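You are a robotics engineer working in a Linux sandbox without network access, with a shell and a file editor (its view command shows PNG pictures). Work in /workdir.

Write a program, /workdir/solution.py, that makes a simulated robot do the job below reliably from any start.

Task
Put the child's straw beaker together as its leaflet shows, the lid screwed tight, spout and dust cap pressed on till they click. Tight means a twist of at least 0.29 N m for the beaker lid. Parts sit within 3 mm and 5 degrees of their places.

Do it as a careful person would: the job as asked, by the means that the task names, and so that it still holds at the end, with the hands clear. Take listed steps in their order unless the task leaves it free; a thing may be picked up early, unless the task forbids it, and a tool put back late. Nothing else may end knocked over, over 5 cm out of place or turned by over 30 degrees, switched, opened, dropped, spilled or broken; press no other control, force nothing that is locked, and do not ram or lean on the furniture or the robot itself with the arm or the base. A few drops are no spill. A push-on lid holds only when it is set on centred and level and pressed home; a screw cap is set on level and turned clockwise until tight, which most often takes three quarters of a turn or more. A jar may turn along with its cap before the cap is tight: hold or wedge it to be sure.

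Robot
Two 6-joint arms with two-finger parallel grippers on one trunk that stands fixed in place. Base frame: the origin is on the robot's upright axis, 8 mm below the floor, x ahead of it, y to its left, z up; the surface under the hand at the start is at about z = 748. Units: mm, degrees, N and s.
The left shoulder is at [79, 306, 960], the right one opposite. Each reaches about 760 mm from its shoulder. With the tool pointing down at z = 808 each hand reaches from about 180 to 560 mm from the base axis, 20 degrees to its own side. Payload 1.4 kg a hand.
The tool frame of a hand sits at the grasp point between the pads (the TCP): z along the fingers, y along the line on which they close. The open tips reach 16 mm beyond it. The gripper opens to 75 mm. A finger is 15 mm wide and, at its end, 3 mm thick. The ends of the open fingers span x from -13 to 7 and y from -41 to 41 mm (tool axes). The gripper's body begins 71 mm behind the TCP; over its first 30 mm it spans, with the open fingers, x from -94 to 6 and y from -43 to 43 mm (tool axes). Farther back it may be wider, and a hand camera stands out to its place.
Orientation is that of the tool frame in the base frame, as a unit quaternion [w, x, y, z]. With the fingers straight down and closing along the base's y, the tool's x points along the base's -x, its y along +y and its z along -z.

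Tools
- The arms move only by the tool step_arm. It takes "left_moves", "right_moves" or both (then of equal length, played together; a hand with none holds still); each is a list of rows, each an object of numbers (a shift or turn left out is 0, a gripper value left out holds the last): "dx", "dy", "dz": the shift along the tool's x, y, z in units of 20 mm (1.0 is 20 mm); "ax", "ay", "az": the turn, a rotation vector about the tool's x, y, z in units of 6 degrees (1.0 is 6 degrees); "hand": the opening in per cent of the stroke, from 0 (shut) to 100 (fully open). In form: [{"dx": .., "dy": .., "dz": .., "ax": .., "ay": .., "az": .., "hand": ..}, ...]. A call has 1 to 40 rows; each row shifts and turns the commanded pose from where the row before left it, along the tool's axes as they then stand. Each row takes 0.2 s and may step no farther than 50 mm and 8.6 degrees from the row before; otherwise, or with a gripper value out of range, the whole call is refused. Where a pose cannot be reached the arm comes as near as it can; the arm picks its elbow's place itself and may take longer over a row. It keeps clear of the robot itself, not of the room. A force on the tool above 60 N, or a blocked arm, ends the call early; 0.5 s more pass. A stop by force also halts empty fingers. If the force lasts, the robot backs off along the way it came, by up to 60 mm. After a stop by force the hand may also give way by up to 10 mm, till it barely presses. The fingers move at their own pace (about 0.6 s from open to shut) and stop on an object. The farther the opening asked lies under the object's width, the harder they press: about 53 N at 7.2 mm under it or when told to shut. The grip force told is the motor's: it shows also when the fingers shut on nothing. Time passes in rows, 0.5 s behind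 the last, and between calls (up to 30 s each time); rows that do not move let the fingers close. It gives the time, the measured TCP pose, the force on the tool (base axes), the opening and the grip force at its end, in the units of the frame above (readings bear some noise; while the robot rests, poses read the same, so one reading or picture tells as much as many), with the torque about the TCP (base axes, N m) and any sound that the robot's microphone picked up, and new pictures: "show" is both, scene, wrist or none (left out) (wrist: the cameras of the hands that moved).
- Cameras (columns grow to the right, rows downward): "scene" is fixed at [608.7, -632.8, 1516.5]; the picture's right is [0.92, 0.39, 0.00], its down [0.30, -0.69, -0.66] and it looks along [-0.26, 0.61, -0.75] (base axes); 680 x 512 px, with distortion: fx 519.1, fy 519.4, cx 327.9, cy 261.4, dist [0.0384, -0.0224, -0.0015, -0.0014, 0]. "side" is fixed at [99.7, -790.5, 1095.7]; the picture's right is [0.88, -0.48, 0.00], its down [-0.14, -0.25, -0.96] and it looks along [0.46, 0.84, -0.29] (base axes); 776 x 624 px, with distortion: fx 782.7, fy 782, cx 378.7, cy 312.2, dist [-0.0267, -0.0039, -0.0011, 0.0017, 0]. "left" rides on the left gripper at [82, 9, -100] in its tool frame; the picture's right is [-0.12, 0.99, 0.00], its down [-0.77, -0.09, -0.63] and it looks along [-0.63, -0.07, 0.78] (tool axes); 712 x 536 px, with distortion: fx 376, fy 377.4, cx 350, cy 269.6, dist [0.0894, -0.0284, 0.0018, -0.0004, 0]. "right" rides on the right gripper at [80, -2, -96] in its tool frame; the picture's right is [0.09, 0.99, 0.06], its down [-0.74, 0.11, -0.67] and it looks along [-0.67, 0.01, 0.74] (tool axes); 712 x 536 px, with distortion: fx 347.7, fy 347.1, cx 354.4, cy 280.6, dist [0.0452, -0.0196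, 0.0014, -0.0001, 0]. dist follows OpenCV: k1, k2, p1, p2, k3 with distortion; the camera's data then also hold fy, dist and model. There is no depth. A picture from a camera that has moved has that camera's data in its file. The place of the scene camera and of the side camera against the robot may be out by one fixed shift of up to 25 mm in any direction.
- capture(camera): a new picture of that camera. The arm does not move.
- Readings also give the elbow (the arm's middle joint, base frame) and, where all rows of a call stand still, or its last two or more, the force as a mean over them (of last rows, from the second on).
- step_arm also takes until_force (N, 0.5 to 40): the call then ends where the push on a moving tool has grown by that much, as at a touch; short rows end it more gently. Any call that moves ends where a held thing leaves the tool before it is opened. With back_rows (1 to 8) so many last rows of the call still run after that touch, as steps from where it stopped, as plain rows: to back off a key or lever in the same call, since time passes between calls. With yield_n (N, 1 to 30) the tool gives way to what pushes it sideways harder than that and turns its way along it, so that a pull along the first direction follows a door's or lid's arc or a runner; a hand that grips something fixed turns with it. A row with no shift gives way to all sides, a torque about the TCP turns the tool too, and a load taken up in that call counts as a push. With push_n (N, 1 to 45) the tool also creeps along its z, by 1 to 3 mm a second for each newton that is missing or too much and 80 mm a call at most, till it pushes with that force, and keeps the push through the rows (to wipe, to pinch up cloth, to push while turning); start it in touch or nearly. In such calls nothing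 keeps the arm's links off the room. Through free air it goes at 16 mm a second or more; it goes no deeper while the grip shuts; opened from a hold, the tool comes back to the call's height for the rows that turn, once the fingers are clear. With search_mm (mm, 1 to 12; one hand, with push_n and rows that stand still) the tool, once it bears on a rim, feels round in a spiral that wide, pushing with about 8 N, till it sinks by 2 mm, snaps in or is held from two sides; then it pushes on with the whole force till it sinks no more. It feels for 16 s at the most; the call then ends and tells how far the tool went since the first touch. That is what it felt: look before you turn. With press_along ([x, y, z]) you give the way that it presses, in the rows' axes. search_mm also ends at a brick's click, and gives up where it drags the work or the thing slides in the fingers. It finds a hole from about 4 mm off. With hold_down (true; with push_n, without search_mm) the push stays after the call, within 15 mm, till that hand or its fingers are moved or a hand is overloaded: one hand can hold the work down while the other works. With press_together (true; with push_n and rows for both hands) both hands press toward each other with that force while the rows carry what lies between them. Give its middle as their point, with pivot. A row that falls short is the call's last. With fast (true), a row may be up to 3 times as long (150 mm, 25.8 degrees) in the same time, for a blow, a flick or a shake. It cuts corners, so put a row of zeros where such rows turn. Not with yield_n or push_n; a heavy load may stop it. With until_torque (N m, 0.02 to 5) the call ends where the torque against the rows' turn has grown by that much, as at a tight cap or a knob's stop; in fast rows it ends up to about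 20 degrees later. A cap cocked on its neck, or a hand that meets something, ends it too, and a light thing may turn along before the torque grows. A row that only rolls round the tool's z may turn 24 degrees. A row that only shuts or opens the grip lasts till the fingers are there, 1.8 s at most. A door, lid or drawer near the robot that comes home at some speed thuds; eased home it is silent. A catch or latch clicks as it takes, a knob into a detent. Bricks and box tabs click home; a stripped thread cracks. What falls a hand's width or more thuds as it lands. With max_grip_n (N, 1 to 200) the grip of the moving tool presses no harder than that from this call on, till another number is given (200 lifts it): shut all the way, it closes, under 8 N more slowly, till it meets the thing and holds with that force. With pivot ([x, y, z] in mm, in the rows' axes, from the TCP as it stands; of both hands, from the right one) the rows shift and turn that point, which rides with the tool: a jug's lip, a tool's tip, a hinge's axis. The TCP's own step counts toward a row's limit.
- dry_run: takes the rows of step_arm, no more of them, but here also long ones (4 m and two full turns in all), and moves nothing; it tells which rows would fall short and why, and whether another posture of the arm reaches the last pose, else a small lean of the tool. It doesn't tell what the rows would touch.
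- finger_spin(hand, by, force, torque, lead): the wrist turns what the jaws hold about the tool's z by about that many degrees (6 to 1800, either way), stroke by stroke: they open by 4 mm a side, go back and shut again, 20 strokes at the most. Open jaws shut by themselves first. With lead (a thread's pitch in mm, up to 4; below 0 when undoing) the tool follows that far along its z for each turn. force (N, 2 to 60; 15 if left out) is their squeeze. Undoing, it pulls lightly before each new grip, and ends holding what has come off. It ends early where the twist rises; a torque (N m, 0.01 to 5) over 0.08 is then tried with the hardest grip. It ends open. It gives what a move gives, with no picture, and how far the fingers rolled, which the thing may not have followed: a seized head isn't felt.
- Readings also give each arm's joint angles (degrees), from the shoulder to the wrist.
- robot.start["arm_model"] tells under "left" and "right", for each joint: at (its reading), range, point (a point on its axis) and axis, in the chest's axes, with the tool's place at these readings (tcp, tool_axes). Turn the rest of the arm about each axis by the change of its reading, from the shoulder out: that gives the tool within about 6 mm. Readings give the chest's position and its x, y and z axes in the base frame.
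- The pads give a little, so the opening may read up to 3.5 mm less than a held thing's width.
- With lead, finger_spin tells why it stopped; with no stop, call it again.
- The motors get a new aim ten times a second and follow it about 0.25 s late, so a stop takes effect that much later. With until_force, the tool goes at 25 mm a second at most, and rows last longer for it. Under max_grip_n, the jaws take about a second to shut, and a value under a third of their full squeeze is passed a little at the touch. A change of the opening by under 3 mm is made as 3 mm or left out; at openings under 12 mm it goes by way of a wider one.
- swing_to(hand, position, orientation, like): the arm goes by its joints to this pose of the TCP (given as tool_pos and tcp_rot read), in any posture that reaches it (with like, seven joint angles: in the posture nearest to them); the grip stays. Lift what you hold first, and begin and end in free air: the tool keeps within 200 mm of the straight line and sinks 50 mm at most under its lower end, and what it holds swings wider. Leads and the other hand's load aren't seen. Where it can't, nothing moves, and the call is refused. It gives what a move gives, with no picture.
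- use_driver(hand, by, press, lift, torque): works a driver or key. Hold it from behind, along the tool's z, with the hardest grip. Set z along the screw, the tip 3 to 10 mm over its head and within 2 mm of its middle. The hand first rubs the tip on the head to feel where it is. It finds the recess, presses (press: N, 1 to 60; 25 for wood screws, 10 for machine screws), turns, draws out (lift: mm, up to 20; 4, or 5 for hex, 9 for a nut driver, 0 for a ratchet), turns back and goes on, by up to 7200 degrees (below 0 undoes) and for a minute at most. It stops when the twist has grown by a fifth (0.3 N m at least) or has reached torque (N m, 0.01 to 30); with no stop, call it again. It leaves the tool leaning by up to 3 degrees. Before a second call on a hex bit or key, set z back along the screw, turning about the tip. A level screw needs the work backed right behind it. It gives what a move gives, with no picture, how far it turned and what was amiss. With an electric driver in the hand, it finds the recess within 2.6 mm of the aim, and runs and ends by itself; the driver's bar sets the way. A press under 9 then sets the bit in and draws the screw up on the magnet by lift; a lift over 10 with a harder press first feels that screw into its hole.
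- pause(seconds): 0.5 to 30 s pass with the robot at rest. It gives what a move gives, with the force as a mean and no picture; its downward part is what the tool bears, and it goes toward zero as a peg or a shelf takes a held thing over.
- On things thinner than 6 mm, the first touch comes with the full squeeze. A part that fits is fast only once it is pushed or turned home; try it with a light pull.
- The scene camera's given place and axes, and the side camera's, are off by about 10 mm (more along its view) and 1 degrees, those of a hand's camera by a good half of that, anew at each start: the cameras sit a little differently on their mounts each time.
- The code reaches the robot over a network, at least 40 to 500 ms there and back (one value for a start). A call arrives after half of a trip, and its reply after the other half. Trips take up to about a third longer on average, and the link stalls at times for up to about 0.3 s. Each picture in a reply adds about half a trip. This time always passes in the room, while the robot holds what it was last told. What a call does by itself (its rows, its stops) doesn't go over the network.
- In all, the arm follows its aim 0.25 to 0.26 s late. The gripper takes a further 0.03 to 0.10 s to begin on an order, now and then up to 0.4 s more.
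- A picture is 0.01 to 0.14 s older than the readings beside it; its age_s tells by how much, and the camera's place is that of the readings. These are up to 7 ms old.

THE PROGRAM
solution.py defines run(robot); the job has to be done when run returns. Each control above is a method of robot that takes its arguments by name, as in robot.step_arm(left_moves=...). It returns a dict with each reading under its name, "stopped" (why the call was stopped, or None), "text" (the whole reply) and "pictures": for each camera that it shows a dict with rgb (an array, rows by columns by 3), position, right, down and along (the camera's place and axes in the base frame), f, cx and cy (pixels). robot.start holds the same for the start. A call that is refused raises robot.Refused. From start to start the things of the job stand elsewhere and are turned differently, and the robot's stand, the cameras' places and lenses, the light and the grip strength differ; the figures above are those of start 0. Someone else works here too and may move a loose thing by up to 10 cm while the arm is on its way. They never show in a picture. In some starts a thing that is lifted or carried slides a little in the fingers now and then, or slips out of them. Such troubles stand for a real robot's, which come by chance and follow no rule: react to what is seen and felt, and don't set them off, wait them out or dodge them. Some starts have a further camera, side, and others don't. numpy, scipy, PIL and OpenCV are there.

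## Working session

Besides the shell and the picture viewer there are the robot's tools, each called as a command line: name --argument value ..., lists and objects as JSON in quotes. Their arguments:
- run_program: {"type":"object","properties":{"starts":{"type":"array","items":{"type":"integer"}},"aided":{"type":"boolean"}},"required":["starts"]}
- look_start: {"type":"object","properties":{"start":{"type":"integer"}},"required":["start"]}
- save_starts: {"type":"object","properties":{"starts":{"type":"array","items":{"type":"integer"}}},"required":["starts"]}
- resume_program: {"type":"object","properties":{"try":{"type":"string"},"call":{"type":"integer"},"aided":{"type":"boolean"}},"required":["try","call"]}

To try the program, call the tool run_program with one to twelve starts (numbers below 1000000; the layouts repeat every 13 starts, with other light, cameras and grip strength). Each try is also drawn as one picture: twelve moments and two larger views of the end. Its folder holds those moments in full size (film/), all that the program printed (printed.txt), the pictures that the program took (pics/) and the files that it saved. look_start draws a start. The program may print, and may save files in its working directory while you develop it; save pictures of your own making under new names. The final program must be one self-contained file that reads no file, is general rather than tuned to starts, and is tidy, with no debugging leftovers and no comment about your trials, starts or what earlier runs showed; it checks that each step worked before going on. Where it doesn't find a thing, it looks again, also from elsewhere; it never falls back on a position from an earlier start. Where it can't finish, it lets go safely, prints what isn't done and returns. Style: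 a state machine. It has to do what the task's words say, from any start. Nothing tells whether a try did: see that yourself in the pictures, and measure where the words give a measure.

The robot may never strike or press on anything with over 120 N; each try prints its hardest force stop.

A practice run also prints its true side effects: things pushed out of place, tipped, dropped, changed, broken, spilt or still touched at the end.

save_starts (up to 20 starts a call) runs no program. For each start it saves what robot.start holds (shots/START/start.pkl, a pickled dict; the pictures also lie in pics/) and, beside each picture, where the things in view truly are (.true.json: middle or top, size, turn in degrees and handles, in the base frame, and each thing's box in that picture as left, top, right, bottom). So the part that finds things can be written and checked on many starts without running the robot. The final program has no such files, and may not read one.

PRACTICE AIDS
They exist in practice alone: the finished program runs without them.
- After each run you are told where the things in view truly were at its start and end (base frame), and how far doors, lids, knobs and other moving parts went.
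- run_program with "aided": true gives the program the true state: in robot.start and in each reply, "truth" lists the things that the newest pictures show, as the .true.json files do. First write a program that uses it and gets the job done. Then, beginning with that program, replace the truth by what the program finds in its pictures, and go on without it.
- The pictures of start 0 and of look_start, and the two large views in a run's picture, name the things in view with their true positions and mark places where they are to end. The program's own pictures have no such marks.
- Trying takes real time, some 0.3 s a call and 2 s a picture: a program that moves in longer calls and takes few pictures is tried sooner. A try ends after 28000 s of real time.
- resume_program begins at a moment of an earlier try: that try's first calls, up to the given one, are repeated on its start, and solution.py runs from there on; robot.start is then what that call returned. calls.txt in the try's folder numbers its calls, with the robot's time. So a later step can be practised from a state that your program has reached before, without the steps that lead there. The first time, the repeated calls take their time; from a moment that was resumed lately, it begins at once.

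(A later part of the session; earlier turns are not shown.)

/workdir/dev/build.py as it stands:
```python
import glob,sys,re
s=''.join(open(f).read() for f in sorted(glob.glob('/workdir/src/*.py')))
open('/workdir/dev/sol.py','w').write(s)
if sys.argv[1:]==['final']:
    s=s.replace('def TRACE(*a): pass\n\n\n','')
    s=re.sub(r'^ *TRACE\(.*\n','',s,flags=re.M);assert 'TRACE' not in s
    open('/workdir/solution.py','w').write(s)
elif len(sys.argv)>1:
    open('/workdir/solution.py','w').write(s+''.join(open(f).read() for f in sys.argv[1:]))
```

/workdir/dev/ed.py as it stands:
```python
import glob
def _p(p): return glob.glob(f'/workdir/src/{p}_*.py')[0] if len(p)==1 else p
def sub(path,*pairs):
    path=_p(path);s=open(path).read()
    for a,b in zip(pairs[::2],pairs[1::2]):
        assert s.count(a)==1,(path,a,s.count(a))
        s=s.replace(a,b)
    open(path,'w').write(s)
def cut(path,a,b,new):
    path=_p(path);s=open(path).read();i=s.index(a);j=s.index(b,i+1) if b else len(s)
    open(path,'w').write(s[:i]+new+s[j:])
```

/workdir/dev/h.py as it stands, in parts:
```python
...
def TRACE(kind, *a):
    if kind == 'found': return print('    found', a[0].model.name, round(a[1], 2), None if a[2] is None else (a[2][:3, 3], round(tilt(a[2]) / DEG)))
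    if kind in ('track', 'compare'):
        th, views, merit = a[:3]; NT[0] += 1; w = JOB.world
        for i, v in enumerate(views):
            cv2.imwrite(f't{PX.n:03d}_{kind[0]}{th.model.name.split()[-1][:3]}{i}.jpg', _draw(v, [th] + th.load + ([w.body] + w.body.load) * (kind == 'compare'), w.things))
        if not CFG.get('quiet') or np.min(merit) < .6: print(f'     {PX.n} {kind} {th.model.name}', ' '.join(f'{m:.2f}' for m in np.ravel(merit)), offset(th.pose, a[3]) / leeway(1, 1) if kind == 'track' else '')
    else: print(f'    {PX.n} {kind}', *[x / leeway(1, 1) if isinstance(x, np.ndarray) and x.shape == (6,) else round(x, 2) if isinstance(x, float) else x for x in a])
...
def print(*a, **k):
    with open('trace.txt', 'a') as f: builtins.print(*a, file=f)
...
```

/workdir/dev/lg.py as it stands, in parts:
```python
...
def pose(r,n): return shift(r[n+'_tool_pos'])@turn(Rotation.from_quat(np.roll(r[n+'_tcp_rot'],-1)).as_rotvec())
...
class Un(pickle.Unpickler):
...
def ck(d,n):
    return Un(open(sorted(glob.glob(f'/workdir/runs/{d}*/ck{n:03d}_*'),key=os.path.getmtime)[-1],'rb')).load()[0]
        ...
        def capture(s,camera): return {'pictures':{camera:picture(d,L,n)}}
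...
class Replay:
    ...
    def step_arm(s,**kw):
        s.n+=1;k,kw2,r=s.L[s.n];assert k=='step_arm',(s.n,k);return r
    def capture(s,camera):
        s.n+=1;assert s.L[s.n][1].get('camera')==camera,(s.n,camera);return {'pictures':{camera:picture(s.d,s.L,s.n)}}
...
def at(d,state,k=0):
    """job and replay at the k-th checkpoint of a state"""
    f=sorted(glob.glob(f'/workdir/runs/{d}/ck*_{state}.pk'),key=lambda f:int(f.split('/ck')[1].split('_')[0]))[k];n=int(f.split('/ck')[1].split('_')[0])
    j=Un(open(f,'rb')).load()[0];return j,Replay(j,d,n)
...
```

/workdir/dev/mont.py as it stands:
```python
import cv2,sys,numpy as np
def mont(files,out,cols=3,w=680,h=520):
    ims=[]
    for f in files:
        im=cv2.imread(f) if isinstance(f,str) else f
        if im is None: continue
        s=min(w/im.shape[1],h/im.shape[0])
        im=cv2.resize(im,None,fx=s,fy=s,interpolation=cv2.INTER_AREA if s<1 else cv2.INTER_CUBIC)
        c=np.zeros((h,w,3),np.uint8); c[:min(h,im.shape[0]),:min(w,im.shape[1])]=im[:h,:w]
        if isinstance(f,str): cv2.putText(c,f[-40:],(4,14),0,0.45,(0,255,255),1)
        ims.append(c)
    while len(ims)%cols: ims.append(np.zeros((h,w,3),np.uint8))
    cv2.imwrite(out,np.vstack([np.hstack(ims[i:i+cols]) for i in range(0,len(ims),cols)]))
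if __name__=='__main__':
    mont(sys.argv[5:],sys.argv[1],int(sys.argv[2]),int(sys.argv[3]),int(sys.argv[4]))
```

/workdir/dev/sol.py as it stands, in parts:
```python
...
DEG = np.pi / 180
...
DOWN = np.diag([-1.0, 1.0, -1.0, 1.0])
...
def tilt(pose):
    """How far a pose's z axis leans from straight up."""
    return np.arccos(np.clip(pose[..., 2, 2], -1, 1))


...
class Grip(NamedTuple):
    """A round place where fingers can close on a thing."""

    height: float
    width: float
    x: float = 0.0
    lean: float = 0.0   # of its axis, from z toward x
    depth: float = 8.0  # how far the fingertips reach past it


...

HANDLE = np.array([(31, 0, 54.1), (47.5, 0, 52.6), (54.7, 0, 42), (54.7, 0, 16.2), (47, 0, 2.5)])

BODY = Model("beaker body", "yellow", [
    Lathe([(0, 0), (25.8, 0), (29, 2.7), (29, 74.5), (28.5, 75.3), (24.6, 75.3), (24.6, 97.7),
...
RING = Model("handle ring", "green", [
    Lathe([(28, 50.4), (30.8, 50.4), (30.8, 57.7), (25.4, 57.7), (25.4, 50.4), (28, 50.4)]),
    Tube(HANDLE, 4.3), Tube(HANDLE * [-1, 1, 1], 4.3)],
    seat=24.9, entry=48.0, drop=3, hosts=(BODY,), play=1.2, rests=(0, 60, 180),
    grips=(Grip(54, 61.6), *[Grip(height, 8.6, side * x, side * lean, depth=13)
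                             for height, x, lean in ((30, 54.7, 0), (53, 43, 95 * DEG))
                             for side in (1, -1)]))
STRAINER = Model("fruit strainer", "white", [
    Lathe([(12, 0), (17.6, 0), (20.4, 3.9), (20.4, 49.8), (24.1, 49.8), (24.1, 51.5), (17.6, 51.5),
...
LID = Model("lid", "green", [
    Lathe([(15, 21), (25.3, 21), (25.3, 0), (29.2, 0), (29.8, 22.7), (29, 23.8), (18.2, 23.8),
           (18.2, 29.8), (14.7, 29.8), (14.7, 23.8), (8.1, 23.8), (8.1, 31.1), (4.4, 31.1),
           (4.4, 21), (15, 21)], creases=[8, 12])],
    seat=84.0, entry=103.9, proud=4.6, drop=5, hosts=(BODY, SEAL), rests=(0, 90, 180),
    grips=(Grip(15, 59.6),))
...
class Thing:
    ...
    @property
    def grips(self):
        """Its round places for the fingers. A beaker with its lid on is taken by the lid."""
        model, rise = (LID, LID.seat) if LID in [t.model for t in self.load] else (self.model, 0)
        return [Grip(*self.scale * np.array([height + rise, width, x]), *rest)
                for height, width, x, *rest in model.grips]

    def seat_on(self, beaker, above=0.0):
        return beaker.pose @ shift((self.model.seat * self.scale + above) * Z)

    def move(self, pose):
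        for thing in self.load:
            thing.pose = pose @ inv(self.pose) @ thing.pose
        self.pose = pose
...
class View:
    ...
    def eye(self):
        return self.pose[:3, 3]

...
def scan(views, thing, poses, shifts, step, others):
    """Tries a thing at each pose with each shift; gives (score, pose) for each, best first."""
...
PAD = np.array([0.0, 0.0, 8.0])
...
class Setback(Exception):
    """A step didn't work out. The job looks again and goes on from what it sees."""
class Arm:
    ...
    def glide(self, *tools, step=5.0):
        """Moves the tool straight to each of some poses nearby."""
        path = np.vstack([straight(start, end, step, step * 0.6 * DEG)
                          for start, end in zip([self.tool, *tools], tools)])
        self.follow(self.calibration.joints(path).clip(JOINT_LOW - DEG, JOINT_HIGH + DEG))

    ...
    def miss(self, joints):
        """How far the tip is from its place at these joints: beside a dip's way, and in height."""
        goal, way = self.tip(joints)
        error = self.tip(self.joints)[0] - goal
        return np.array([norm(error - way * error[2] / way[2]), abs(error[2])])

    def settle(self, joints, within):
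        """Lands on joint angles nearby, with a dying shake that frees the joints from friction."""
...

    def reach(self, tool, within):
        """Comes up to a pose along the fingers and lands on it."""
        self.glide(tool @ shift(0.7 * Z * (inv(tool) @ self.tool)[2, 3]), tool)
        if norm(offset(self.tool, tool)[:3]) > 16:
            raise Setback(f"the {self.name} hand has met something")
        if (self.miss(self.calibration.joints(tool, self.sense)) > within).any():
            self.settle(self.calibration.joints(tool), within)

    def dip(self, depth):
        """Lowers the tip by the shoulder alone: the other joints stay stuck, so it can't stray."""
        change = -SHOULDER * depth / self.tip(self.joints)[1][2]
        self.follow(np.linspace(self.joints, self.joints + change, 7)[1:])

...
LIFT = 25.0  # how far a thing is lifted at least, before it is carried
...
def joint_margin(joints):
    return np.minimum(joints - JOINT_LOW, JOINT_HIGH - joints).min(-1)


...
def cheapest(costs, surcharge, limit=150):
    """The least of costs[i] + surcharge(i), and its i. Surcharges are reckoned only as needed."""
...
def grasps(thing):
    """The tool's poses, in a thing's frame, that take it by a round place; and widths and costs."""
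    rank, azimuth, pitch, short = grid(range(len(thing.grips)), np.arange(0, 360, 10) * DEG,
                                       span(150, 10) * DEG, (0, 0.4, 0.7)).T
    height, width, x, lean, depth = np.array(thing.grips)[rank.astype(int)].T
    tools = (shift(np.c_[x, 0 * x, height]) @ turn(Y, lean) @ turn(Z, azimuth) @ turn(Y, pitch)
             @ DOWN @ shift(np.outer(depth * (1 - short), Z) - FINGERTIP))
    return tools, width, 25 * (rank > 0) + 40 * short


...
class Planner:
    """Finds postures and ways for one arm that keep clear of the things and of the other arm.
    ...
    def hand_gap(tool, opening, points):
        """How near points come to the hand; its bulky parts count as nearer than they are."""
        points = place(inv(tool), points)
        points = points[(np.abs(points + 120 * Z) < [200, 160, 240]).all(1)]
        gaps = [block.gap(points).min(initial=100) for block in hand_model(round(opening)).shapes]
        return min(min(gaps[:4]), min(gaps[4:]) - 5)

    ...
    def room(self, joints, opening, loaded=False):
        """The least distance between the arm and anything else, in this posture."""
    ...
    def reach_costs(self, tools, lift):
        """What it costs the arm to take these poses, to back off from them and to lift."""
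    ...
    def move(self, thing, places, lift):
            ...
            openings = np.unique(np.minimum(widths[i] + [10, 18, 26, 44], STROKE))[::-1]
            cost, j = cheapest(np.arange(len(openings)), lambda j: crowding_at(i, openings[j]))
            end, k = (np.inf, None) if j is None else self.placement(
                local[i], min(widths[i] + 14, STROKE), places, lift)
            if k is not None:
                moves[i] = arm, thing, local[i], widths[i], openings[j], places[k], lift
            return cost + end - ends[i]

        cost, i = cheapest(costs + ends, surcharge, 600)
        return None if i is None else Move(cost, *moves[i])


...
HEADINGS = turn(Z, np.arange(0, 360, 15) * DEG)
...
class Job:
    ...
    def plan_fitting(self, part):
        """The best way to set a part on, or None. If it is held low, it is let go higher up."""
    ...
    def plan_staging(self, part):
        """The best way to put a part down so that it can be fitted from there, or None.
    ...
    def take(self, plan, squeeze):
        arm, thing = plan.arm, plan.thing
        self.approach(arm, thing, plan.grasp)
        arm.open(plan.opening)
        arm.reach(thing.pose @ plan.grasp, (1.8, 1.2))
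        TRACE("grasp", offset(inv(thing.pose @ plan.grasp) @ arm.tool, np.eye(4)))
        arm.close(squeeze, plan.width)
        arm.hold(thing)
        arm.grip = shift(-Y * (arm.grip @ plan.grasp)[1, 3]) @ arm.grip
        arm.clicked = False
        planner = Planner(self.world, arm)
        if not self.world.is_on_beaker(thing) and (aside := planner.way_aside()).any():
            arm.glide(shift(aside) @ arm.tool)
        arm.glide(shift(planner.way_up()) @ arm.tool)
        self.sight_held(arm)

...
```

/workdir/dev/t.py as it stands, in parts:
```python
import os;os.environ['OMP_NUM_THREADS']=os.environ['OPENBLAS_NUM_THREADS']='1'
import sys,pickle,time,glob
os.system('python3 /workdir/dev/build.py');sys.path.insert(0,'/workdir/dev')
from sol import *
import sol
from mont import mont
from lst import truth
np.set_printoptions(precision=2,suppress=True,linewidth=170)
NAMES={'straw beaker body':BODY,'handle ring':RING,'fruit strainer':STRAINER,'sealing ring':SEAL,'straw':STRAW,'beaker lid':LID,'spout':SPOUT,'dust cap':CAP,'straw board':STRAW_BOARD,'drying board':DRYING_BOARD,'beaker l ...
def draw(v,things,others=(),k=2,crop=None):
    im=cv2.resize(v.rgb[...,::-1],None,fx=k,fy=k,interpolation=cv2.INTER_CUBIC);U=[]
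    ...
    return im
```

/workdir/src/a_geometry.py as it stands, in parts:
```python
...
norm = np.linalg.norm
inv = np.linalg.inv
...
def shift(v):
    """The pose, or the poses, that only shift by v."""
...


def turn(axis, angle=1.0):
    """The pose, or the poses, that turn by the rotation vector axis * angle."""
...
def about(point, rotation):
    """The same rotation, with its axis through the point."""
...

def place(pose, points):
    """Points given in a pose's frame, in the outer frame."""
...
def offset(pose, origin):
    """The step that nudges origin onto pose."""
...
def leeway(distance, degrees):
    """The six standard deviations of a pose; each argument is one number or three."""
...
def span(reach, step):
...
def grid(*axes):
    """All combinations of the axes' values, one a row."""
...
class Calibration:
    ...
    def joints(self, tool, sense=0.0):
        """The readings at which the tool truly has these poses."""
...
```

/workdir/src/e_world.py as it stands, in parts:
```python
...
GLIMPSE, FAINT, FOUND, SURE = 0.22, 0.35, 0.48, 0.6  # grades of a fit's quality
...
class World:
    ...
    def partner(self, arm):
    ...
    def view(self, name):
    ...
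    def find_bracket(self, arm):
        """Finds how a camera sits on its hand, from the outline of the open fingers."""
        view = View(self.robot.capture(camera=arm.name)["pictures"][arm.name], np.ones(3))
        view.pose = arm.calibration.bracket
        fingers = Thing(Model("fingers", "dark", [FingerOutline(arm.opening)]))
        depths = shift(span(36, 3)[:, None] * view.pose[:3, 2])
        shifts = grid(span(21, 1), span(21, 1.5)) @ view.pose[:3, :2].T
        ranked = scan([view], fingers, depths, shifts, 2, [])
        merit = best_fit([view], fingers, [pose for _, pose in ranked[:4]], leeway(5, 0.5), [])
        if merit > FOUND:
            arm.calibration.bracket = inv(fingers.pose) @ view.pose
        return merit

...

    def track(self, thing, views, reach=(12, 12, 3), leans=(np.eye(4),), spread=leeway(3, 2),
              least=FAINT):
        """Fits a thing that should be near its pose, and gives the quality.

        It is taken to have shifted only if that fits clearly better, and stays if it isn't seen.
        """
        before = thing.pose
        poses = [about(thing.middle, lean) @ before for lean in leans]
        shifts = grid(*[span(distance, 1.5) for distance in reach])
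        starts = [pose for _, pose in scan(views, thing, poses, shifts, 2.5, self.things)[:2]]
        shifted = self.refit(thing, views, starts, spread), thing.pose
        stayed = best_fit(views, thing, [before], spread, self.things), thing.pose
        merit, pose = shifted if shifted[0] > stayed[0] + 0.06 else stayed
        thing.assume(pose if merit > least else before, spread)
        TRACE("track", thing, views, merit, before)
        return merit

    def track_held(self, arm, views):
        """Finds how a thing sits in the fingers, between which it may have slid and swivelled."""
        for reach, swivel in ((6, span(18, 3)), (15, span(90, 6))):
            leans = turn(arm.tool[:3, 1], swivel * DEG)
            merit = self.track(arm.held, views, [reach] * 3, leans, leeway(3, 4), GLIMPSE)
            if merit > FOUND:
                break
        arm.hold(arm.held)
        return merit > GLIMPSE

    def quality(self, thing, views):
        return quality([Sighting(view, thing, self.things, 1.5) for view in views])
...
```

```bash
cd /workdir/dev && grep -A4 "^def offset" ../src/a_geometry.py; cat > /tmp/e1.py <<'E'
import sys; sys.path.insert(0,'/workdir/dev')
from ed import *
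cut('d','    def reach(self','    def dip(self','''    def reach(self, tool, within, tries=1):
        """Comes up to a pose along the fingers; if so many tries miss it, it settles there."""
        way = np.array([tool @ shift(0.7 * Z * (inv(tool) @ self.tool)[2, 3]), tool])
        for attempt in range(tries):
            self.glide(*way)
            error = offset(self.tool, tool)[:3]
            TRACE("reach", error)
            if norm(error) > 16:
                raise Setback(f"the {self.name} hand has met something")
            if (self.miss(self.calibration.joints(tool, self.sense)) < within).all():
                return
            way = shift(-error / 2) @ way
        self.settle(self.calibration.joints(tool), within)

''')
sub('g','''        arm.reach(thing.pose @ plan.grasp, (1.8, 1.2))
''','''        if thing.model is RING:  # the shake of settling would topple it
            arm.reach(thing.pose @ plan.grasp, (3, 3.5), tries=5)
        else:
            arm.reach(thing.pose @ plan.grasp, (1.8, 1.2))
''')
E
python3 /tmp/e1.py; cd ..; echo '{"setbacks":1,"load":1}' > dev/cfg.json; python3 dev/build.py dev/h.py
```

```text
def offset(pose, origin):
    """The step that nudges origin onto pose."""
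    rotation = Rotation.from_matrix(pose[:3, :3] @ origin[:3, :3].T)
    return np.r_[pose[:3, 3] - origin[:3, 3], rotation.as_rotvec()]
```

run_program --starts '[1070,1057,1044,1031]'

```text
start 1070: the program ran to its end; ended at 326 s after 149 calls; force stops 0; side effects: none; picture: runs/061_start1070/film.png
truly, at the start (base frame, mm): straw beaker body middle [520.0, -122.0, 787.0], turned 117.0 degrees; handle ring middle [718.0, 142.0, 775.0], turned -97.0 degrees; fruit strainer middle [644.0, 196.0, 773.0], turned 91.0 degrees; sealing ring middle [535.0, 86.0, 761.0], turned 52.0 degrees; straw middle [476.0, -437.0, 802.0], turned 78.0 degrees; beaker lid middle [561.0, -372.0, 764.0], turned 90.0 degrees; spout middle [485.0, -360.0, 760.0], turned -161.0 degrees; dust cap middle [358.0, -314.0, 772.0], turned -15.0 degrees; straw board middle [460.0, -371.0, 764.0], turned -114.0 degrees
truly, at the end (base frame, mm): straw beaker body middle [432.0, -113.0, 787.0], turned 117.0 degrees; handle ring middle [747.0, 136.0, 759.0], turned -86.0 degrees; fruit strainer middle [644.0, 196.0, 773.0], turned 91.0 degrees; sealing ring middle [535.0, 86.0, 761.0], turned 52.0 degrees; straw middle [476.0, -437.0, 802.0], turned 78.0 degrees; beaker lid middle [561.0, -372.0, 764.0], turned 90.0 degrees; spout middle [485.0, -360.0, 760.0], turned -161.0 degrees; dust cap middle [358.0, -314.0, 772.0], turned -15.0 degrees; straw board middle [460.0, -371.0, 764.0], turned -114.0 degrees
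SETBACK 87 PICK (0): the left fingers stopped at 0.0 mm, not 8
SETBACK 149 PICK (0): the next part can't be reached
END 149 cpu=172 ["the handle ring isn't fitted"]

start 1057: the program ran to its end; ended at 291 s after 146 calls; force stops 0; side effects: none; picture: runs/061_start1057/film.png
truly, at the start (base frame, mm): straw beaker body middle [520.0, -122.0, 787.0], turned 117.0 degrees; handle ring middle [718.0, 142.0, 775.0], turned -97.0 degrees; fruit strainer middle [644.0, 196.0, 773.0], turned 91.0 degrees; sealing ring middle [535.0, 86.0, 761.0], turned 52.0 degrees; straw middle [476.0, -437.0, 802.0], turned 78.0 degrees; beaker lid middle [561.0, -372.0, 764.0], turned 90.0 degrees; spout middle [487.0, -355.0, 759.0], turned 130.0 degrees; dust cap middle [358.0, -314.0, 772.0], turned -15.0 degrees; straw board middle [460.0, -371.0, 764.0], turned -114.0 degrees
truly, at the end (base frame, mm): straw beaker body middle [429.0, -115.0, 787.0], turned 117.0 degrees; handle ring middle [746.0, 136.0, 759.0], turned -86.0 degrees; fruit strainer middle [644.0, 196.0, 773.0], turned 91.0 degrees; sealing ring middle [535.0, 86.0, 761.0], turned 52.0 degrees; straw middle [476.0, -437.0, 802.0], turned 78.0 degrees; beaker lid middle [561.0, -372.0, 764.0], turned 90.0 degrees; spout middle [487.0, -355.0, 759.0], turned 130.0 degrees; dust cap middle [358.0, -314.0, 772.0], turned -15.0 degrees; straw board middle [460.0, -371.0, 764.0], turned -114.0 degrees
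SETBACK 83 PICK (0): the left fingers stopped at 0.0 mm, not 8
SETBACK 146 PICK (0): the next part can't be reached
END 146 cpu=180 ["the handle ring isn't fitted"]

start 1044: the program ran to its end; ended at 299 s after 148 calls; force stops 0; side effects: none; picture: runs/061_start1044/film.png
truly, at the start (base frame, mm): straw beaker body middle [520.0, -122.0, 787.0], turned 117.0 degrees; handle ring middle [718.0, 142.0, 775.0], turned -97.0 degrees; fruit strainer middle [644.0, 196.0, 773.0], turned 91.0 degrees; sealing ring middle [535.0, 86.0, 761.0], turned 52.0 degrees; straw middle [476.0, -437.0, 802.0], turned 78.0 degrees; beaker lid middle [561.0, -372.0, 764.0], turned 90.0 degrees; spout middle [483.0, -360.0, 760.0], turned -167.0 degrees; dust cap middle [358.0, -314.0, 772.0], turned -15.0 degrees; straw board middle [460.0, -371.0, 764.0], turned -114.0 degrees
truly, at the end (base frame, mm): straw beaker body middle [432.0, -116.0, 787.0], turned 117.0 degrees; handle ring middle [739.0, 139.0, 761.0], turned -98.0 degrees; fruit strainer middle [644.0, 196.0, 773.0], turned 91.0 degrees; sealing ring middle [535.0, 86.0, 761.0], turned 52.0 degrees; straw middle [476.0, -437.0, 802.0], turned 78.0 degrees; beaker lid middle [561.0, -372.0, 764.0], turned 90.0 degrees; spout middle [483.0, -360.0, 760.0], turned -167.0 degrees; dust cap middle [358.0, -314.0, 772.0], turned -15.0 degrees; straw board middle [460.0, -371.0, 764.0], turned -114.0 degrees
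SETBACK 86 PICK (0): the left fingers stopped at 0.0 mm, not 8
SETBACK 148 PICK (0): the next part can't be reached
END 148 cpu=186 ["the handle ring isn't fitted"]

start 1031: the program ran to its end; ended at 419 s after 197 calls; force stops 0; side effects: none; picture: runs/061_start1031/film.png
truly, at the start (base frame, mm): straw beaker body middle [520.0, -122.0, 787.0], turned 117.0 degrees; handle ring middle [718.0, 142.0, 775.0], turned -97.0 degrees; fruit strainer middle [644.0, 196.0, 773.0], turned 91.0 degrees; sealing ring middle [535.0, 86.0, 761.0], turned 52.0 degrees; straw middle [476.0, -437.0, 802.0], turned 78.0 degrees; beaker lid middle [561.0, -372.0, 764.0], turned 90.0 degrees; spout middle [483.0, -360.0, 760.0], turned -167.0 degrees; dust cap middle [358.0, -314.0, 772.0], turned -15.0 degrees; straw board middle [460.0, -371.0, 764.0], turned -114.0 degrees
truly, at the end (base frame, mm): straw beaker body middle [429.0, -115.0, 787.0], turned 117.0 degrees; handle ring middle [429.0, -115.0, 793.0], turned -166.0 degrees; fruit strainer middle [644.0, 196.0, 773.0], turned 91.0 degrees; sealing ring middle [535.0, 86.0, 761.0], turned 52.0 degrees; straw middle [476.0, -437.0, 802.0], turned 78.0 degrees; beaker lid middle [561.0, -372.0, 764.0], turned 90.0 degrees; spout middle [483.0, -360.0, 760.0], turned -167.0 degrees; dust cap middle [358.0, -314.0, 772.0], turned -15.0 degrees; straw board middle [460.0, -371.0, 764.0], turned -114.0 degrees; drying board middle [602.0, 128.0, 773.0], turned -103.0 degrees; beaker leaflet middle [824.0, -163.0, 874.0], turned -114.0 degrees
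SETBACK 87 PICK (0): the handle ring isn't seen in the fingers
END 197 cpu=123 ["the fruit strainer isn't fitted"]
```

```bash
cd /workdir && cp dev/final_049.py solution.py; for d in runs/061_*; do grep -A10 -m1 "PICK handle" $d/trace.txt | tr -s ' \n' ' ' | cut -c1-520; echo; done; python3 dev/st.py 061
```

```text
== 76 t=157 cpu=59 PICK handle ring left cost 106 pitch 40 open 34 [ -8. 71. 46. 23. 6. -95.] 82 track handle ring 0.66 [-0.2 3.4 -3. 0.2 0.1 0.6] 84 reach [ 0.2 -2.7 2.7] 84 grasp [ 2.6 -2. -2.1 0.3 0.2 -0.1] 85 width 7.5 8.03 87 track handle ring 0.15 [0. 0. 0. 0. 0. 0.] 87 track handle ring 0.21 [0. 0. 0. 0. 0. 0.] SETBACK 87 PICK (0): the handle ring isn't seen in the fingers == 87 t=190 cpu=62 RECOVER 92 track handle ring 0.26 [-3.6 5.4 -2. 0.1 19.2 -2. ] 92 track handle ring 0.26 [ 0.5 0.1 0.3 0.4 -0.5 -0.5] 

== 77 t=156 cpu=56 PICK handle ring left cost 106 pitch 40 open 34 [ -8. 71. 45. 23. 7. -95.] 83 track handle ring 0.73 [-0.7 2.2 -1.9 0.3 -0.3 0.3] 85 reach [ 0.2 -1.4 3.2] 85 grasp [ 1.3 -2.2 -2.3 0.1 0.1 -0. ] 86 width 0.0 8.04 SETBACK 86 PICK (0): the left fingers stopped at 0.0 mm, not 8 == 86 t=185 cpu=56 RECOVER == 94 t=204 cpu=57 SURVEY found beaker body 0.82 (array([ 427.9, -113.6, 742.9]), 0) found handle ring 0.78 (array([708.6, 145.5, 752.5]), 68) found sealing ring 0.85 (array([530.8, 88.6, 757.7]), 2)

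== 74 t=147 cpu=58 PICK handle ring left cost 106 pitch 40 open 34 [ -8. 71. 46. 23. 7. -95.] 80 track handle ring 0.64 [ 0.7 1.7 -1.8 0.5 -0.4 0.2] 82 reach [0.8 0. 1.5] 82 grasp [-0.1 -1.5 -0.6 0.1 0.4 0.1] 83 width 0.0 8.05 SETBACK 83 PICK (0): the left fingers stopped at 0.0 mm, not 8 == 83 t=177 cpu=59 RECOVER == 92 t=197 cpu=59 SURVEY found beaker body 0.78 (array([ 424.2, -114.9, 743.2]), 0) found handle ring 0.74 (array([716.3, 134.3, 749.3]), 64) found sealing ring 0.83 (array([530.9, 85.8, 758.1]), 2) 

== 77 t=167 cpu=56 PICK handle ring left cost 105 pitch 40 open 34 [ -8. 72. 45. 23. 6. -95.] 83 track handle ring 0.64 [ 0.6 2. -1.2 0.3 -0.7 0.6] 85 reach [2.5 0.7 4. ] 86 reach [ 1.2 -0.2 1.5] 86 grasp [ 0.1 -1.9 -0.4 0.3 -0. 0.1] 87 width 0.0 8.05 SETBACK 87 PICK (0): the left fingers stopped at 0.0 mm, not 8 == 87 t=203 cpu=56 RECOVER == 95 t=222 cpu=56 SURVEY found beaker body 0.78 (array([ 427.4, -112. , 742.3]), 0) found handle ring 0.75 (array([717.1, 136.8, 748.1]), 64) 

061_start1031 | 58 body r c2 p10 put | 76 ring l c106 p40 <<87 PICK (0): the handle ring isn't seen in the fingers>> h h h h d5.1,-2 h h d1.1,0! d1.0,-0! h h h d0.4,-0! d0.5,-0! h h d1.0,-5 s0.5,1.4 LOW 87than0.21 92than0.26 125chan0.34 131chan0.25 138chan0.27 143chan0.32 147chan0.31 150chan0.38 

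061_start1044 | 58 body r c2 p10 put | 77 ring l c106 p40 <<86 PICK (0): the left fingers stopped at 0.0 mm, not 8>> | PICK? <<148 PICK (0): the next part can't be reached>> LOW  

061_start1057 | 58 body r c2 p10 put | 74 ring l c106 p40 <<83 PICK (0): the left fingers stopped at 0.0 mm, not 8>> | PICK? <<146 PICK (0): the next part can't be reached>> LOW  

061_start1070 | 58 body r c2 p10 put | 77 ring l c105 p40 <<87 PICK (0): the left fingers stopped at 0.0 mm, not 8>> | PICK? <<149 PICK (0): the next part can't be reached>> LOW  
```

```bash
cd /workdir && cat > solution.py <<'E'
import cv2
def run(robot):
    for n,w in enumerate((34,27,21,17,13,0)):
        r=robot.step_arm(left_moves=[{'hand':w/.75}]);c=robot.capture(camera='left');cv2.imwrite(f'q{n}.jpg',c['pictures']['left']['rgb'][60:400,180:560,::-1])
        print(n,r.get('left_tool_pos'),r.get('left_width'),[(t['centre'],t['tilt']) for t in c['truth'] if t['name']=='handle ring'])
E
```

```text
(no output)
```

resume_program --try "061_start1057" --call 82 --aided true

```text
start 1057: the program ran to its end; ended at 181 s after 12 calls; force stops 0; side effects: none; picture: runs/062_start1057/film.png
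truly, at the start (base frame, mm): straw beaker body middle [520.0, -122.0, 787.0], turned 117.0 degrees; handle ring middle [718.0, 142.0, 775.0], turned -97.0 degrees; fruit strainer middle [644.0, 196.0, 773.0], turned 91.0 degrees; sealing ring middle [535.0, 86.0, 761.0], turned 52.0 degrees; straw middle [476.0, -437.0, 802.0], turned 78.0 degrees; beaker lid middle [561.0, -372.0, 764.0], turned 90.0 degrees; spout middle [487.0, -355.0, 759.0], turned 130.0 degrees; dust cap middle [358.0, -314.0, 772.0], turned -15.0 degrees; straw board middle [460.0, -371.0, 764.0], turned -114.0 degrees
truly, at the end (base frame, mm): straw beaker body middle [429.0, -115.0, 787.0], turned 117.0 degrees; handle ring middle [746.0, 136.0, 759.0], turned -86.0 degrees; fruit strainer middle [644.0, 196.0, 773.0], turned 91.0 degrees; sealing ring middle [535.0, 86.0, 761.0], turned 52.0 degrees; straw middle [476.0, -437.0, 802.0], turned 78.0 degrees; beaker lid middle [561.0, -372.0, 764.0], turned 90.0 degrees; spout middle [487.0, -355.0, 759.0], turned 130.0 degrees; dust cap middle [358.0, -314.0, 772.0], turned -15.0 degrees; drying board middle [602.0, 128.0, 773.0], turned -103.0 degrees; straw board middle [460.0, -371.0, 764.0], turned -114.0 degrees; beaker leaflet middle [824.0, -163.0, 874.0], turned -114.0 degrees
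0 [725.7, 184.3, 801.9] 34.2 [([746.0, 136.0, 759.0], 64)]
1 [724.6, 184.0, 799.5] 27.2 [([746.0, 136.0, 759.0], 64)]
2 [724.6, 183.8, 799.5] 21.3 [([746.0, 136.0, 759.0], 64)]
3 [724.5, 183.6, 799.3] 17.1 [([746.0, 136.0, 759.0], 64)]
4 [724.6, 184.1, 799.5] 13.2 [([746.0, 136.0, 759.0], 64)]
5 [724.6, 183.9, 799.5] 0.0 [([746.0, 136.0, 759.0], 64)]
```

```bash
cd /workdir && cp dev/final_049.py solution.py; cd $(ls -d runs/*_start1057 | tail -1); pwd; python3 /workdir/dev/mont.py /tmp/m.jpg 3 456 408 q?.jpg
```

```text
/workdir/runs/062_start1057
```

View /tmp/m.jpg

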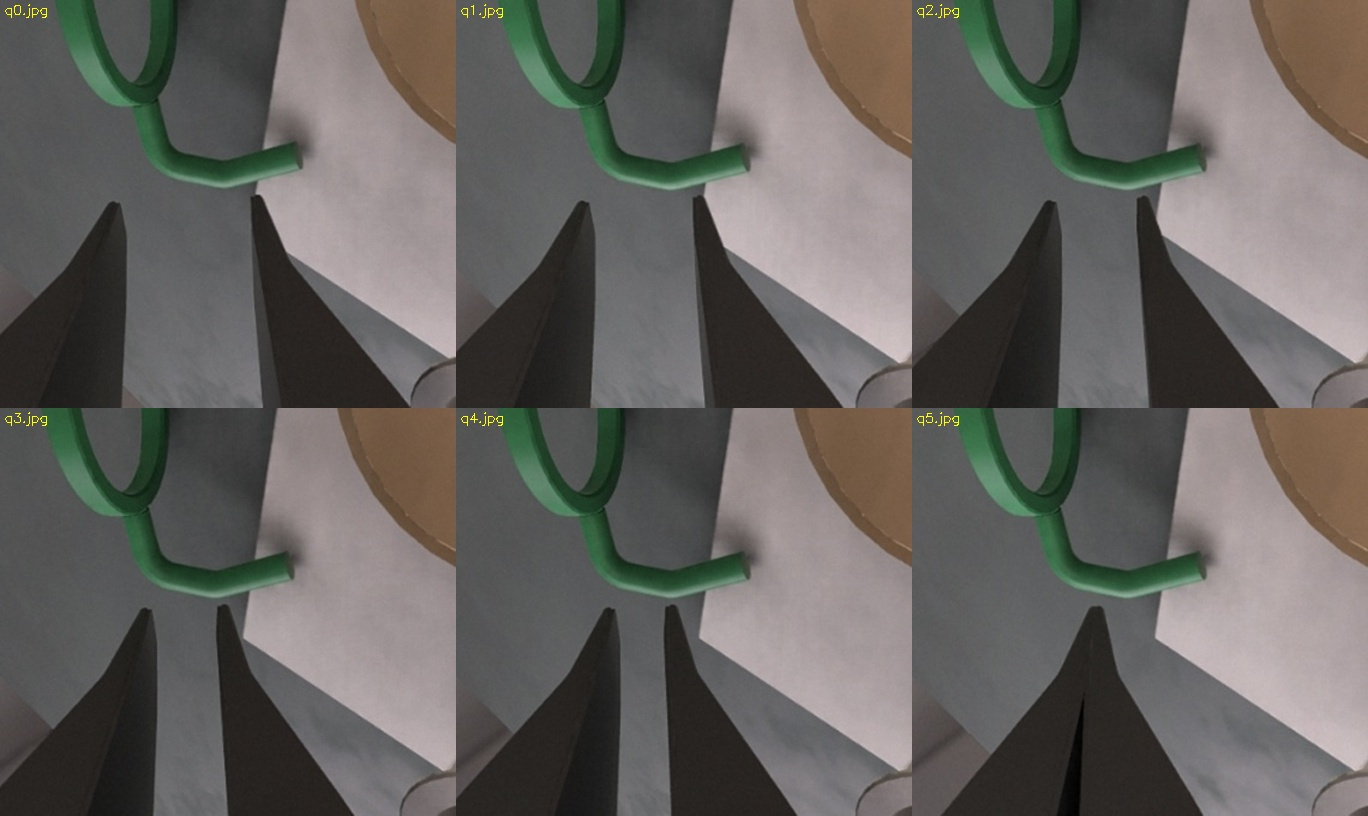

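```bash
cd /workdir/dev && cat > y.py <<'E'
from lg import *
j=ck('061_start1057',74);W=j.world;r=W.parts[1];arm=j.arms[0];p=j.plan
P=Planner(W,arm,[r],j.arms[1].home);loc,w,c=grasps(r);T=r.pose@loc
i0=np.argmin(np.abs(loc-p.grasp).sum((1,2)))
rc=P.reach_costs(T,25);able=np.isfinite(rc);print(able.sum(),'staging' if p.lift==LIFT else 'fitting')
places=r.seat_on(j.body,3)@HEADINGS
def row(i):
    way=T[i]@shift(np.outer((0,15,40),-Z));Q=arm.calibration.joints(way);b=[]
    for op in np.minimum(w[i]+np.array([18,26,44]),75):
        a,o=min(P.room(q,op) for q in Q),min(P.hand_gap(t,op,r.points) for t in way);b.append((min(a,o),a,o,op))
    return (*max(b),i//(36*31*3),i%3,tilt(T[i]@DOWN)/DEG,T[i][2,1],abs(T[i][:3,1]@r.pose[:3,0]),rc[i],P.reach_costs(places@loc[i],80).min(),joint_margin(Q).min()/DEG)
print('min others own open rank short pitch yz along reach end margin');np.set_printoptions(precision=1)
print(np.array(row(i0)))
out=np.array(sorted([row(i) for i in np.nonzero(able)[0] if i%3<2])[::-1])
for k in range(5): print(out[out[:,4]==k][:5])
E
python3 y.py
```

```text
581 fitting
min others own open rank short pitch yz along reach end margin
[ 3.7  6.7  3.7 34.   3.   0.  39.9 -0.6  0.1 15.  14.8 17.6]
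[[ 0.9 15.5  0.9 75.   0.   1.  49.9 -0.   0.9 38.1 21.1  8.2]
 [ 0.9  0.9  2.6 75.   0.   1.  59.9 -0.   0.9 31.  30.2 23.6]
 [ 0.   0.   0.9 75.   0.   1.  50.  -0.   0.9 21.2 20.9 23.4]
 [-0.  -0.   2.6 75.   0.   0.  59.9 -0.   0.9 31.  30.2 21.9]
 [-0.6 -0.1 -0.6 75.   0.   0.  59.9 -0.   0.9 30.7 30.3 35.1]]
[[-0.2  0.5 -0.2 34.   1.   1.  50.  -0.   0.9 28.2 20.9  9.4]
 [-3.4 -3.4 -1.8 34.   1.   1.  50.  -0.   0.9 21.3 21.1 22.8]
 [-6.7 -6.7 -2.3 34.   1.   0.  50.  -0.   0.9 21.3 21.1 19.2]
 [-7.6 -7.6 -2.6 52.   1.   1.  49.9 -0.   0.9 21.4 21.  19.1]
 [-7.7 -7.7 -2.4 34.   1.   1.  50.  -0.   1.  21.  21.  28.1]]
[[-2.6 -1.6 -2.6 26.   2.   1.  50.  -0.   1.  20.9 20.9 19.6]
 [-3.  -3.  -3.  52.   2.   0.  50.  -0.   0.9 21.1 21.  12.4]
 [-3.2 -0.4 -3.2 52.   2.   1.  50.  -0.   0.9 21.1 21.  17.3]
 [-3.8 -3.8 -2.5 34.   2.   1.  50.  -0.   1.  21.1 21.1 16.7]
 [-4.1 -4.1 -3.6 26.   2.   0.  50.  -0.   1.  21.1 21.1 11.7]]
[[ 5.7  5.7  7.8 52.   3.   1.  45.1 -0.6  0.1 19.9 18.2  9.7]
 [ 5.7  6.   5.7 34.   3.   1.  42.6 -0.6  0.1 17.  17.  19.7]
 [ 5.6  8.   5.6 34.   3.   1.  40.2 -0.6  0.1 15.2 15.2 20.4]
 [ 5.6  5.8  5.6 34.   3.   1.  58.2  0.6  0.1 30.6 29.  17.6]
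 [ 5.6  9.5  5.6 34.   3.   1.  39.9 -0.6  0.1 15.  14.7 17.5]]
[[-1.6 -1.6  0.8 26.   4.   1.  50.2  0.6  0.1 23.1 21.8 19.4]
 [-1.6 -1.6 -0.4 26.   4.   1.  42.5 -0.6  0.1 17.1 16.2 14.5]
 [-2.  -2.  -1.9 26.   4.   1.  40.2 -0.6  0.1 15.3 14.8 18.1]
 [-2.  -2.   3.1 26.   4.   1.  45.2  0.6  0.1 18.9 17.9 23.5]
 [-2.1 -2.1  3.4 26.   4.   1.  39.9  0.6  0.1 14.7 14.4 13.6]]
```

```bash
cd /workdir/runs/061_start1031; python3 /workdir/dev/mont.py /tmp/m.jpg 4 420 380 t087_*.jpg t131_c*.jpg ../045_start43/t089_*.jpg; ls t131*; cd ..; for d in 034_* 035_* 045_* 059_*; do grep -A9 -m1 "PICK handle" $d/trace.txt | awk -v d=$d '/PICK handle/{printf "%s L%d c%s p%s o%s:",d,substr(d,10)%13,$10,$12,$14} /width/{w=1;printf " w%s",$3} w&&/track/{printf " %s",$5}END{printf "; "}'; done
```

```text
t131_crin0.jpg
t131_crin1.jpg
t131_tbod0.jpg
t131_trin0.jpg
t131_trin1.jpg
034_start18 L5 c72 p50 o75: w64.0 0.51 0.76 0.79 0.55; 034_start22 L9 c22 p10 o75: w63.0 0.72 0.64 0.77 0.61; 034_start26 L0 c32 p40 o75: w59.2 0.55 0.81 0.75 0.53; 034_start27 L1 c64 p50 o75: w63.4 0.52 0.74 0.75 0.57; 034_start28 L2 c15 p20 o75: w58.4 0.70 0.80 0.74 0.54; 034_start29 L3 c11 p20 o75: w57.5 0.60 0.65 0.77 0.58; 034_start30 L4 c105 p40 o34: w0.0; 034_start31 L5 c72 p50 o75: w64.0 0.44 0.45 0.76 0.77 0.48; 034_start32 L6 c11 p0 o75: w59.8 0.66 0.84 0.72 0.59; 034_start33 L7 c62 p50 o75: w59.7 0.48 0.66 0.71 0.54; 035_start26 L0 c35 p40 o75: w59.5 0.54 0.81 0.72 0.54; 035_start30 L4 c106 p40 o34: w9.8 0.32 0.56 0.73 0.77 0.44; 035_start31 L5 c86 p40 o27: w11.1 0.72 0.78 0.67 0.57; 035_start34 L8 c17 p10 o75: w55.9 0.62 0.83 0.80 0.60; 035_start35 L9 c24 p10 o75: w63.3 0.72 0.79 0.79 0.71; 035_start36 L10 c9 p20 o75: w57.3 0.76 0.83 0.75 0.57; 035_start37 L11 c10 p10 o75: w59.0 0.67 0.83 0.75 0.62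; 035_start38 L12 c31 p40 o75: w57.4 0.67 0.80 0.71 0.49; 045_start24 L11 c10 p10 o75: w59.1 0.65 0.83 0.76 0.59; 045_start25 L12 c31 p40 o75: w57.4 0.64 0.81 0.72 0.40 0.45; 045_start39 L0 c34 p40 o75: w59.5 0.52 0.75 0.75 0.51; 045_start40 L1 c98 p40 o75: w63.4 0.52 0.68 0.79 0.54; 045_start41 L2 c18 p20 o75: w58.3 0.55 0.80 0.75 0.56; 045_start42 L3 c11 p20 o75: w57.6 0.61 0.80 0.76 0.53; 045_start43 L4 c106 p40 o34: w9.1 0.21 0.48 0.79 0.60 0.32; 045_start44 L5 c88 p40 o27: w10.1 0.58 0.71 0.66 0.59; 045_start45 L6 c16 p10 o75: w60.5 0.72 0.77 0.76 0.53; 045_start46 L7 c92 p50 o75: w59.5 0.56 0.80 0.75 0.59; 045_start47 L8 c17 p10 o75: w56.0 0.65 0.83 0.74 0.58; 045_start48 L9 c25 p10 o75: w63.5 0.71 0.75 0.78 0.66; 059_start1007 L6 c19 p10 o75: w60.7 0.77 0.81 0.75 0.55; 059_start1023 L9 c24 p10 o75: w63.0 0.69 0.78 0.69 0.69; 059_start1030 L3 c11 p20 o75: w57.4 0.70 0.82 0.69 0.53; 059_start1061 L8 c17 p10 o75: w55.9 0.67 0.85 0.78 0.64; 059_start1070 L4 c105 p40 o34: w0.0; 059_start1076 L10 c9 p20 o75: w57.1 0.77 0.86 0.69 0.54; 059_start1079 L0 c35 p40 o75: w59.3 0.61 0.80 0.73 0.45 0.45; 059_start54 L2 c19 p20 o75: w58.4 0.60 0.79 0.76 0.59; 
```

View /tmp/m.jpg

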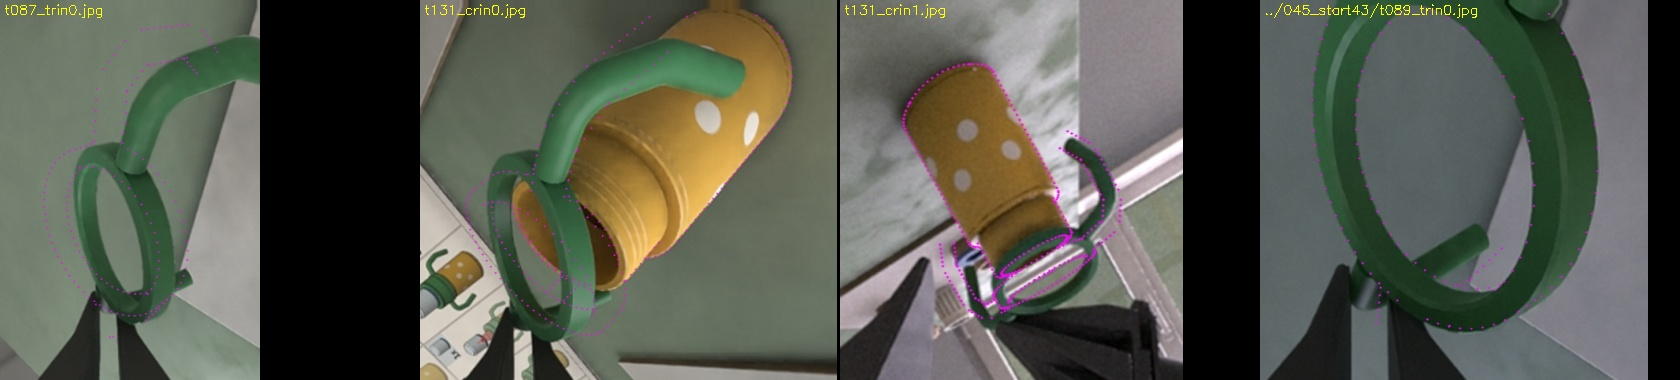

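```bash
cd /workdir/dev && grep -A9 "^def turn" ../src/a_geometry.py; grep -n "leans" ../src/e_world.py; cat > /tmp/e1.py <<'E'
import sys; sys.path.insert(0,'/workdir/dev')
from ed import *
sub('b','''    x: float = 0.0
    lean:''','''    x: float = 0.0
    y: float = 0.0
    lean:''',
'''    grips=(Grip(54, 61.6), *[Grip(height, 8.6, side * x, side * lean, depth=13)
                             for height, x, lean in ((30, 54.7, 0), (53, 43, 95 * DEG))
                             for side in (1, -1)]))
''','''    grips=(Grip(54, 61.6), *[Grip(height, 8.6, side * x, side * y, side * lean * DEG, depth=13)
                             for height, x, y, lean in THIN_PLACES for side in (1, -1)]))
''','''(47, 0, 2.5)])
''','''(47, 0, 2.5)])
THIN_PLACES = (54, 0, 28.1, 90), (30, 54.7, 0, 0), (53, 43, 0, 95)  # the ring's wall and handle
''')
cut('b','    def grips(self)','    def seat_on','''    def grips(self):
        """Its round places for the fingers.

        A beaker with its lid on is taken by the lid. A ring that stands on its handles isn't
        taken by them, as the least touch topples it.
        """
        model, rise = (LID, LID.seat) if LID in [t.model for t in self.load] else (self.model, 0)
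        return [Grip(*self.scale * np.array([height + rise, width, x, y]), *rest)
                for height, width, x, y, *rest in model.grips
                if not x or tilt(self.pose) > 20 * DEG]

''')
sub('f','height, width, x, lean, depth = np','height, width, x, y, lean, depth = np','np.c_[x, 0 * x, height]','np.c_[x, y, height]','cheapest(costs + ends, surcharge, 600)','cheapest(costs + ends, surcharge, 1000)')
sub('e','reach=(12, 12, 3), leans=(np.eye(4),)','reach=(12, 12, 3), turns=(np.eye(4),)',
'''        poses = [about(thing.middle, lean) @ before for lean in leans]
        shifts = grid(*[span(distance, 1.5) for distance in reach])
        starts = [pose for _, pose in scan(views, thing, poses, shifts, 2.5, self.things)[:2]]
''','''        poses, shifts = turns @ before, grid(*[span(distance, 1.5) for distance in reach])
        starts = [pose for _, pose in scan(views, thing, poses, shifts, 2.5, self.things)[:2]]
''')
cut('e','    def track_held','            if merit > FOUND:\n                break\n        arm.hold','''    def track_held(self, arm, views):
        """Finds how a thing sits in the fingers, between which it may have slid and swivelled.

        The ring may also have rolled there.
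        """
        stages = [(6, [0], span(18, 3)), (6, span(56, 8), span(32, 8)), (15, [0], span(90, 6))]
        pads = arm.tool @ shift(PAD)
        for reach, rolls, swivels in stages if arm.held.model is RING else stages[::2]:
            turns = [pads @ turn(angles) @ inv(pads) for angles in grid(rolls, swivels, [0]) * DEG]
            merit = self.track(arm.held, views, [reach] * 3, turns, leeway(3, 4), GLIMPSE)
''')
E
python3 /tmp/e1.py; python3 build.py; cat > y.py <<'E'
from lg import *
import time
for d in ('061_start1057','061_start1070','045_start44','045_start40','045_start46','059_start1079'):
    j,R=at(d,'PICK',1);r=j.world.parts[1];t=time.time()
    p=j.plan_fitting(r);k='fit'
    if not p: p=j.plan_staging(r);k='stage'
    if p:
        loc,w,c=grasps(r);i=np.argmin(np.abs(loc-p.grasp).sum((1,2)));T=r.pose@p.grasp;P=Planner(j.world,p.arm,[r],j.world.partner(p.arm).home);way=T@shift(np.outer((0,15,40),-Z))
        print(d,k,round(p.cost),'was',round(j.plan.cost),'rank',i//(36*31*3),'short',i%3,'open',round(p.opening),'pitch',round(tilt(T@DOWN)/DEG),'own',round(min(P.hand_gap(t,p.opening,r.points) for t in way),1),'oth',round(min(P.room(q,p.opening) for q in p.arm.calibration.joints(way)),1),p.place[:3,3].round(),round(tilt(p.place)/DEG),round(time.time()-t))
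    else: print(d,None,time.time()-t)
j,R=at('061_start1031','RECOVER');a=j.arms[0];R.n=86
sol.TRACE=lambda k,th,v,m,b:print(round(m,2),offset(th.pose,b)/leeway(1,1))
j.world.track_held(a,[j.world.view('left')])
E
python3 y.py
```

```text
def turn(axis, angle=1.0):
    """The pose, or the poses, that turn by the rotation vector axis * angle."""
    vector = np.asarray(angle, float)[..., None] * axis
    pose = shift(np.zeros_like(vector))
    matrices = Rotation.from_rotvec(vector.reshape(-1, 3)).as_matrix()
    pose[..., :3, :3] = matrices.reshape(vector.shape + (3,))
    return pose


def about(point, rotation):
330:    def track(self, thing, views, reach=(12, 12, 3), leans=(np.eye(4),), spread=leeway(3, 2),
337:        poses = [about(thing.middle, lean) @ before for lean in leans]
350:            leans = turn(arm.tool[:3, 1], swivel * DEG)
351:            merit = self.track(arm.held, views, [reach] * 3, leans, leeway(3, 4), GLIMPSE)
061_start1057 fit 123 was 106 rank 0 short 2 open 68 pitch 50 own 3.4 oth 1.6 [ 425. -115.  769.] 0 9
061_start1070 fit 143 was 105 rank 0 short 2 open 75 pitch 60 own 2.6 oth 1.9 [ 428. -112.  768.] 0 13
045_start44 fit 88 was 88 rank 3 short 1 open 27 pitch 21 own 5.5 oth 6.1 [427.  18. 773.] 1 7
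045_start40 fit 84 was 6 rank 6 short 0 open 53 pitch 21 own 5.4 oth 11.8 [453. 125. 765.] 0 9
045_start46 fit 92 was 92 rank 0 short 0 open 75 pitch 19 own 3.7 oth 4.0 [361.  44. 772.] 0 21
059_start1079 fit 35 was 35 rank 0 short 0 open 75 pitch 36 own 7.3 oth 12.5 [394. -50. 776.] 0 8
0.15 [0. 0. 0. 0. 0. 0.]
0.47 [-22.4    0.52   3.39   0.57  21.95   0.06]
0.47 [ 0.   -0.03  0.   -0.06 -0.   -0.12]
```

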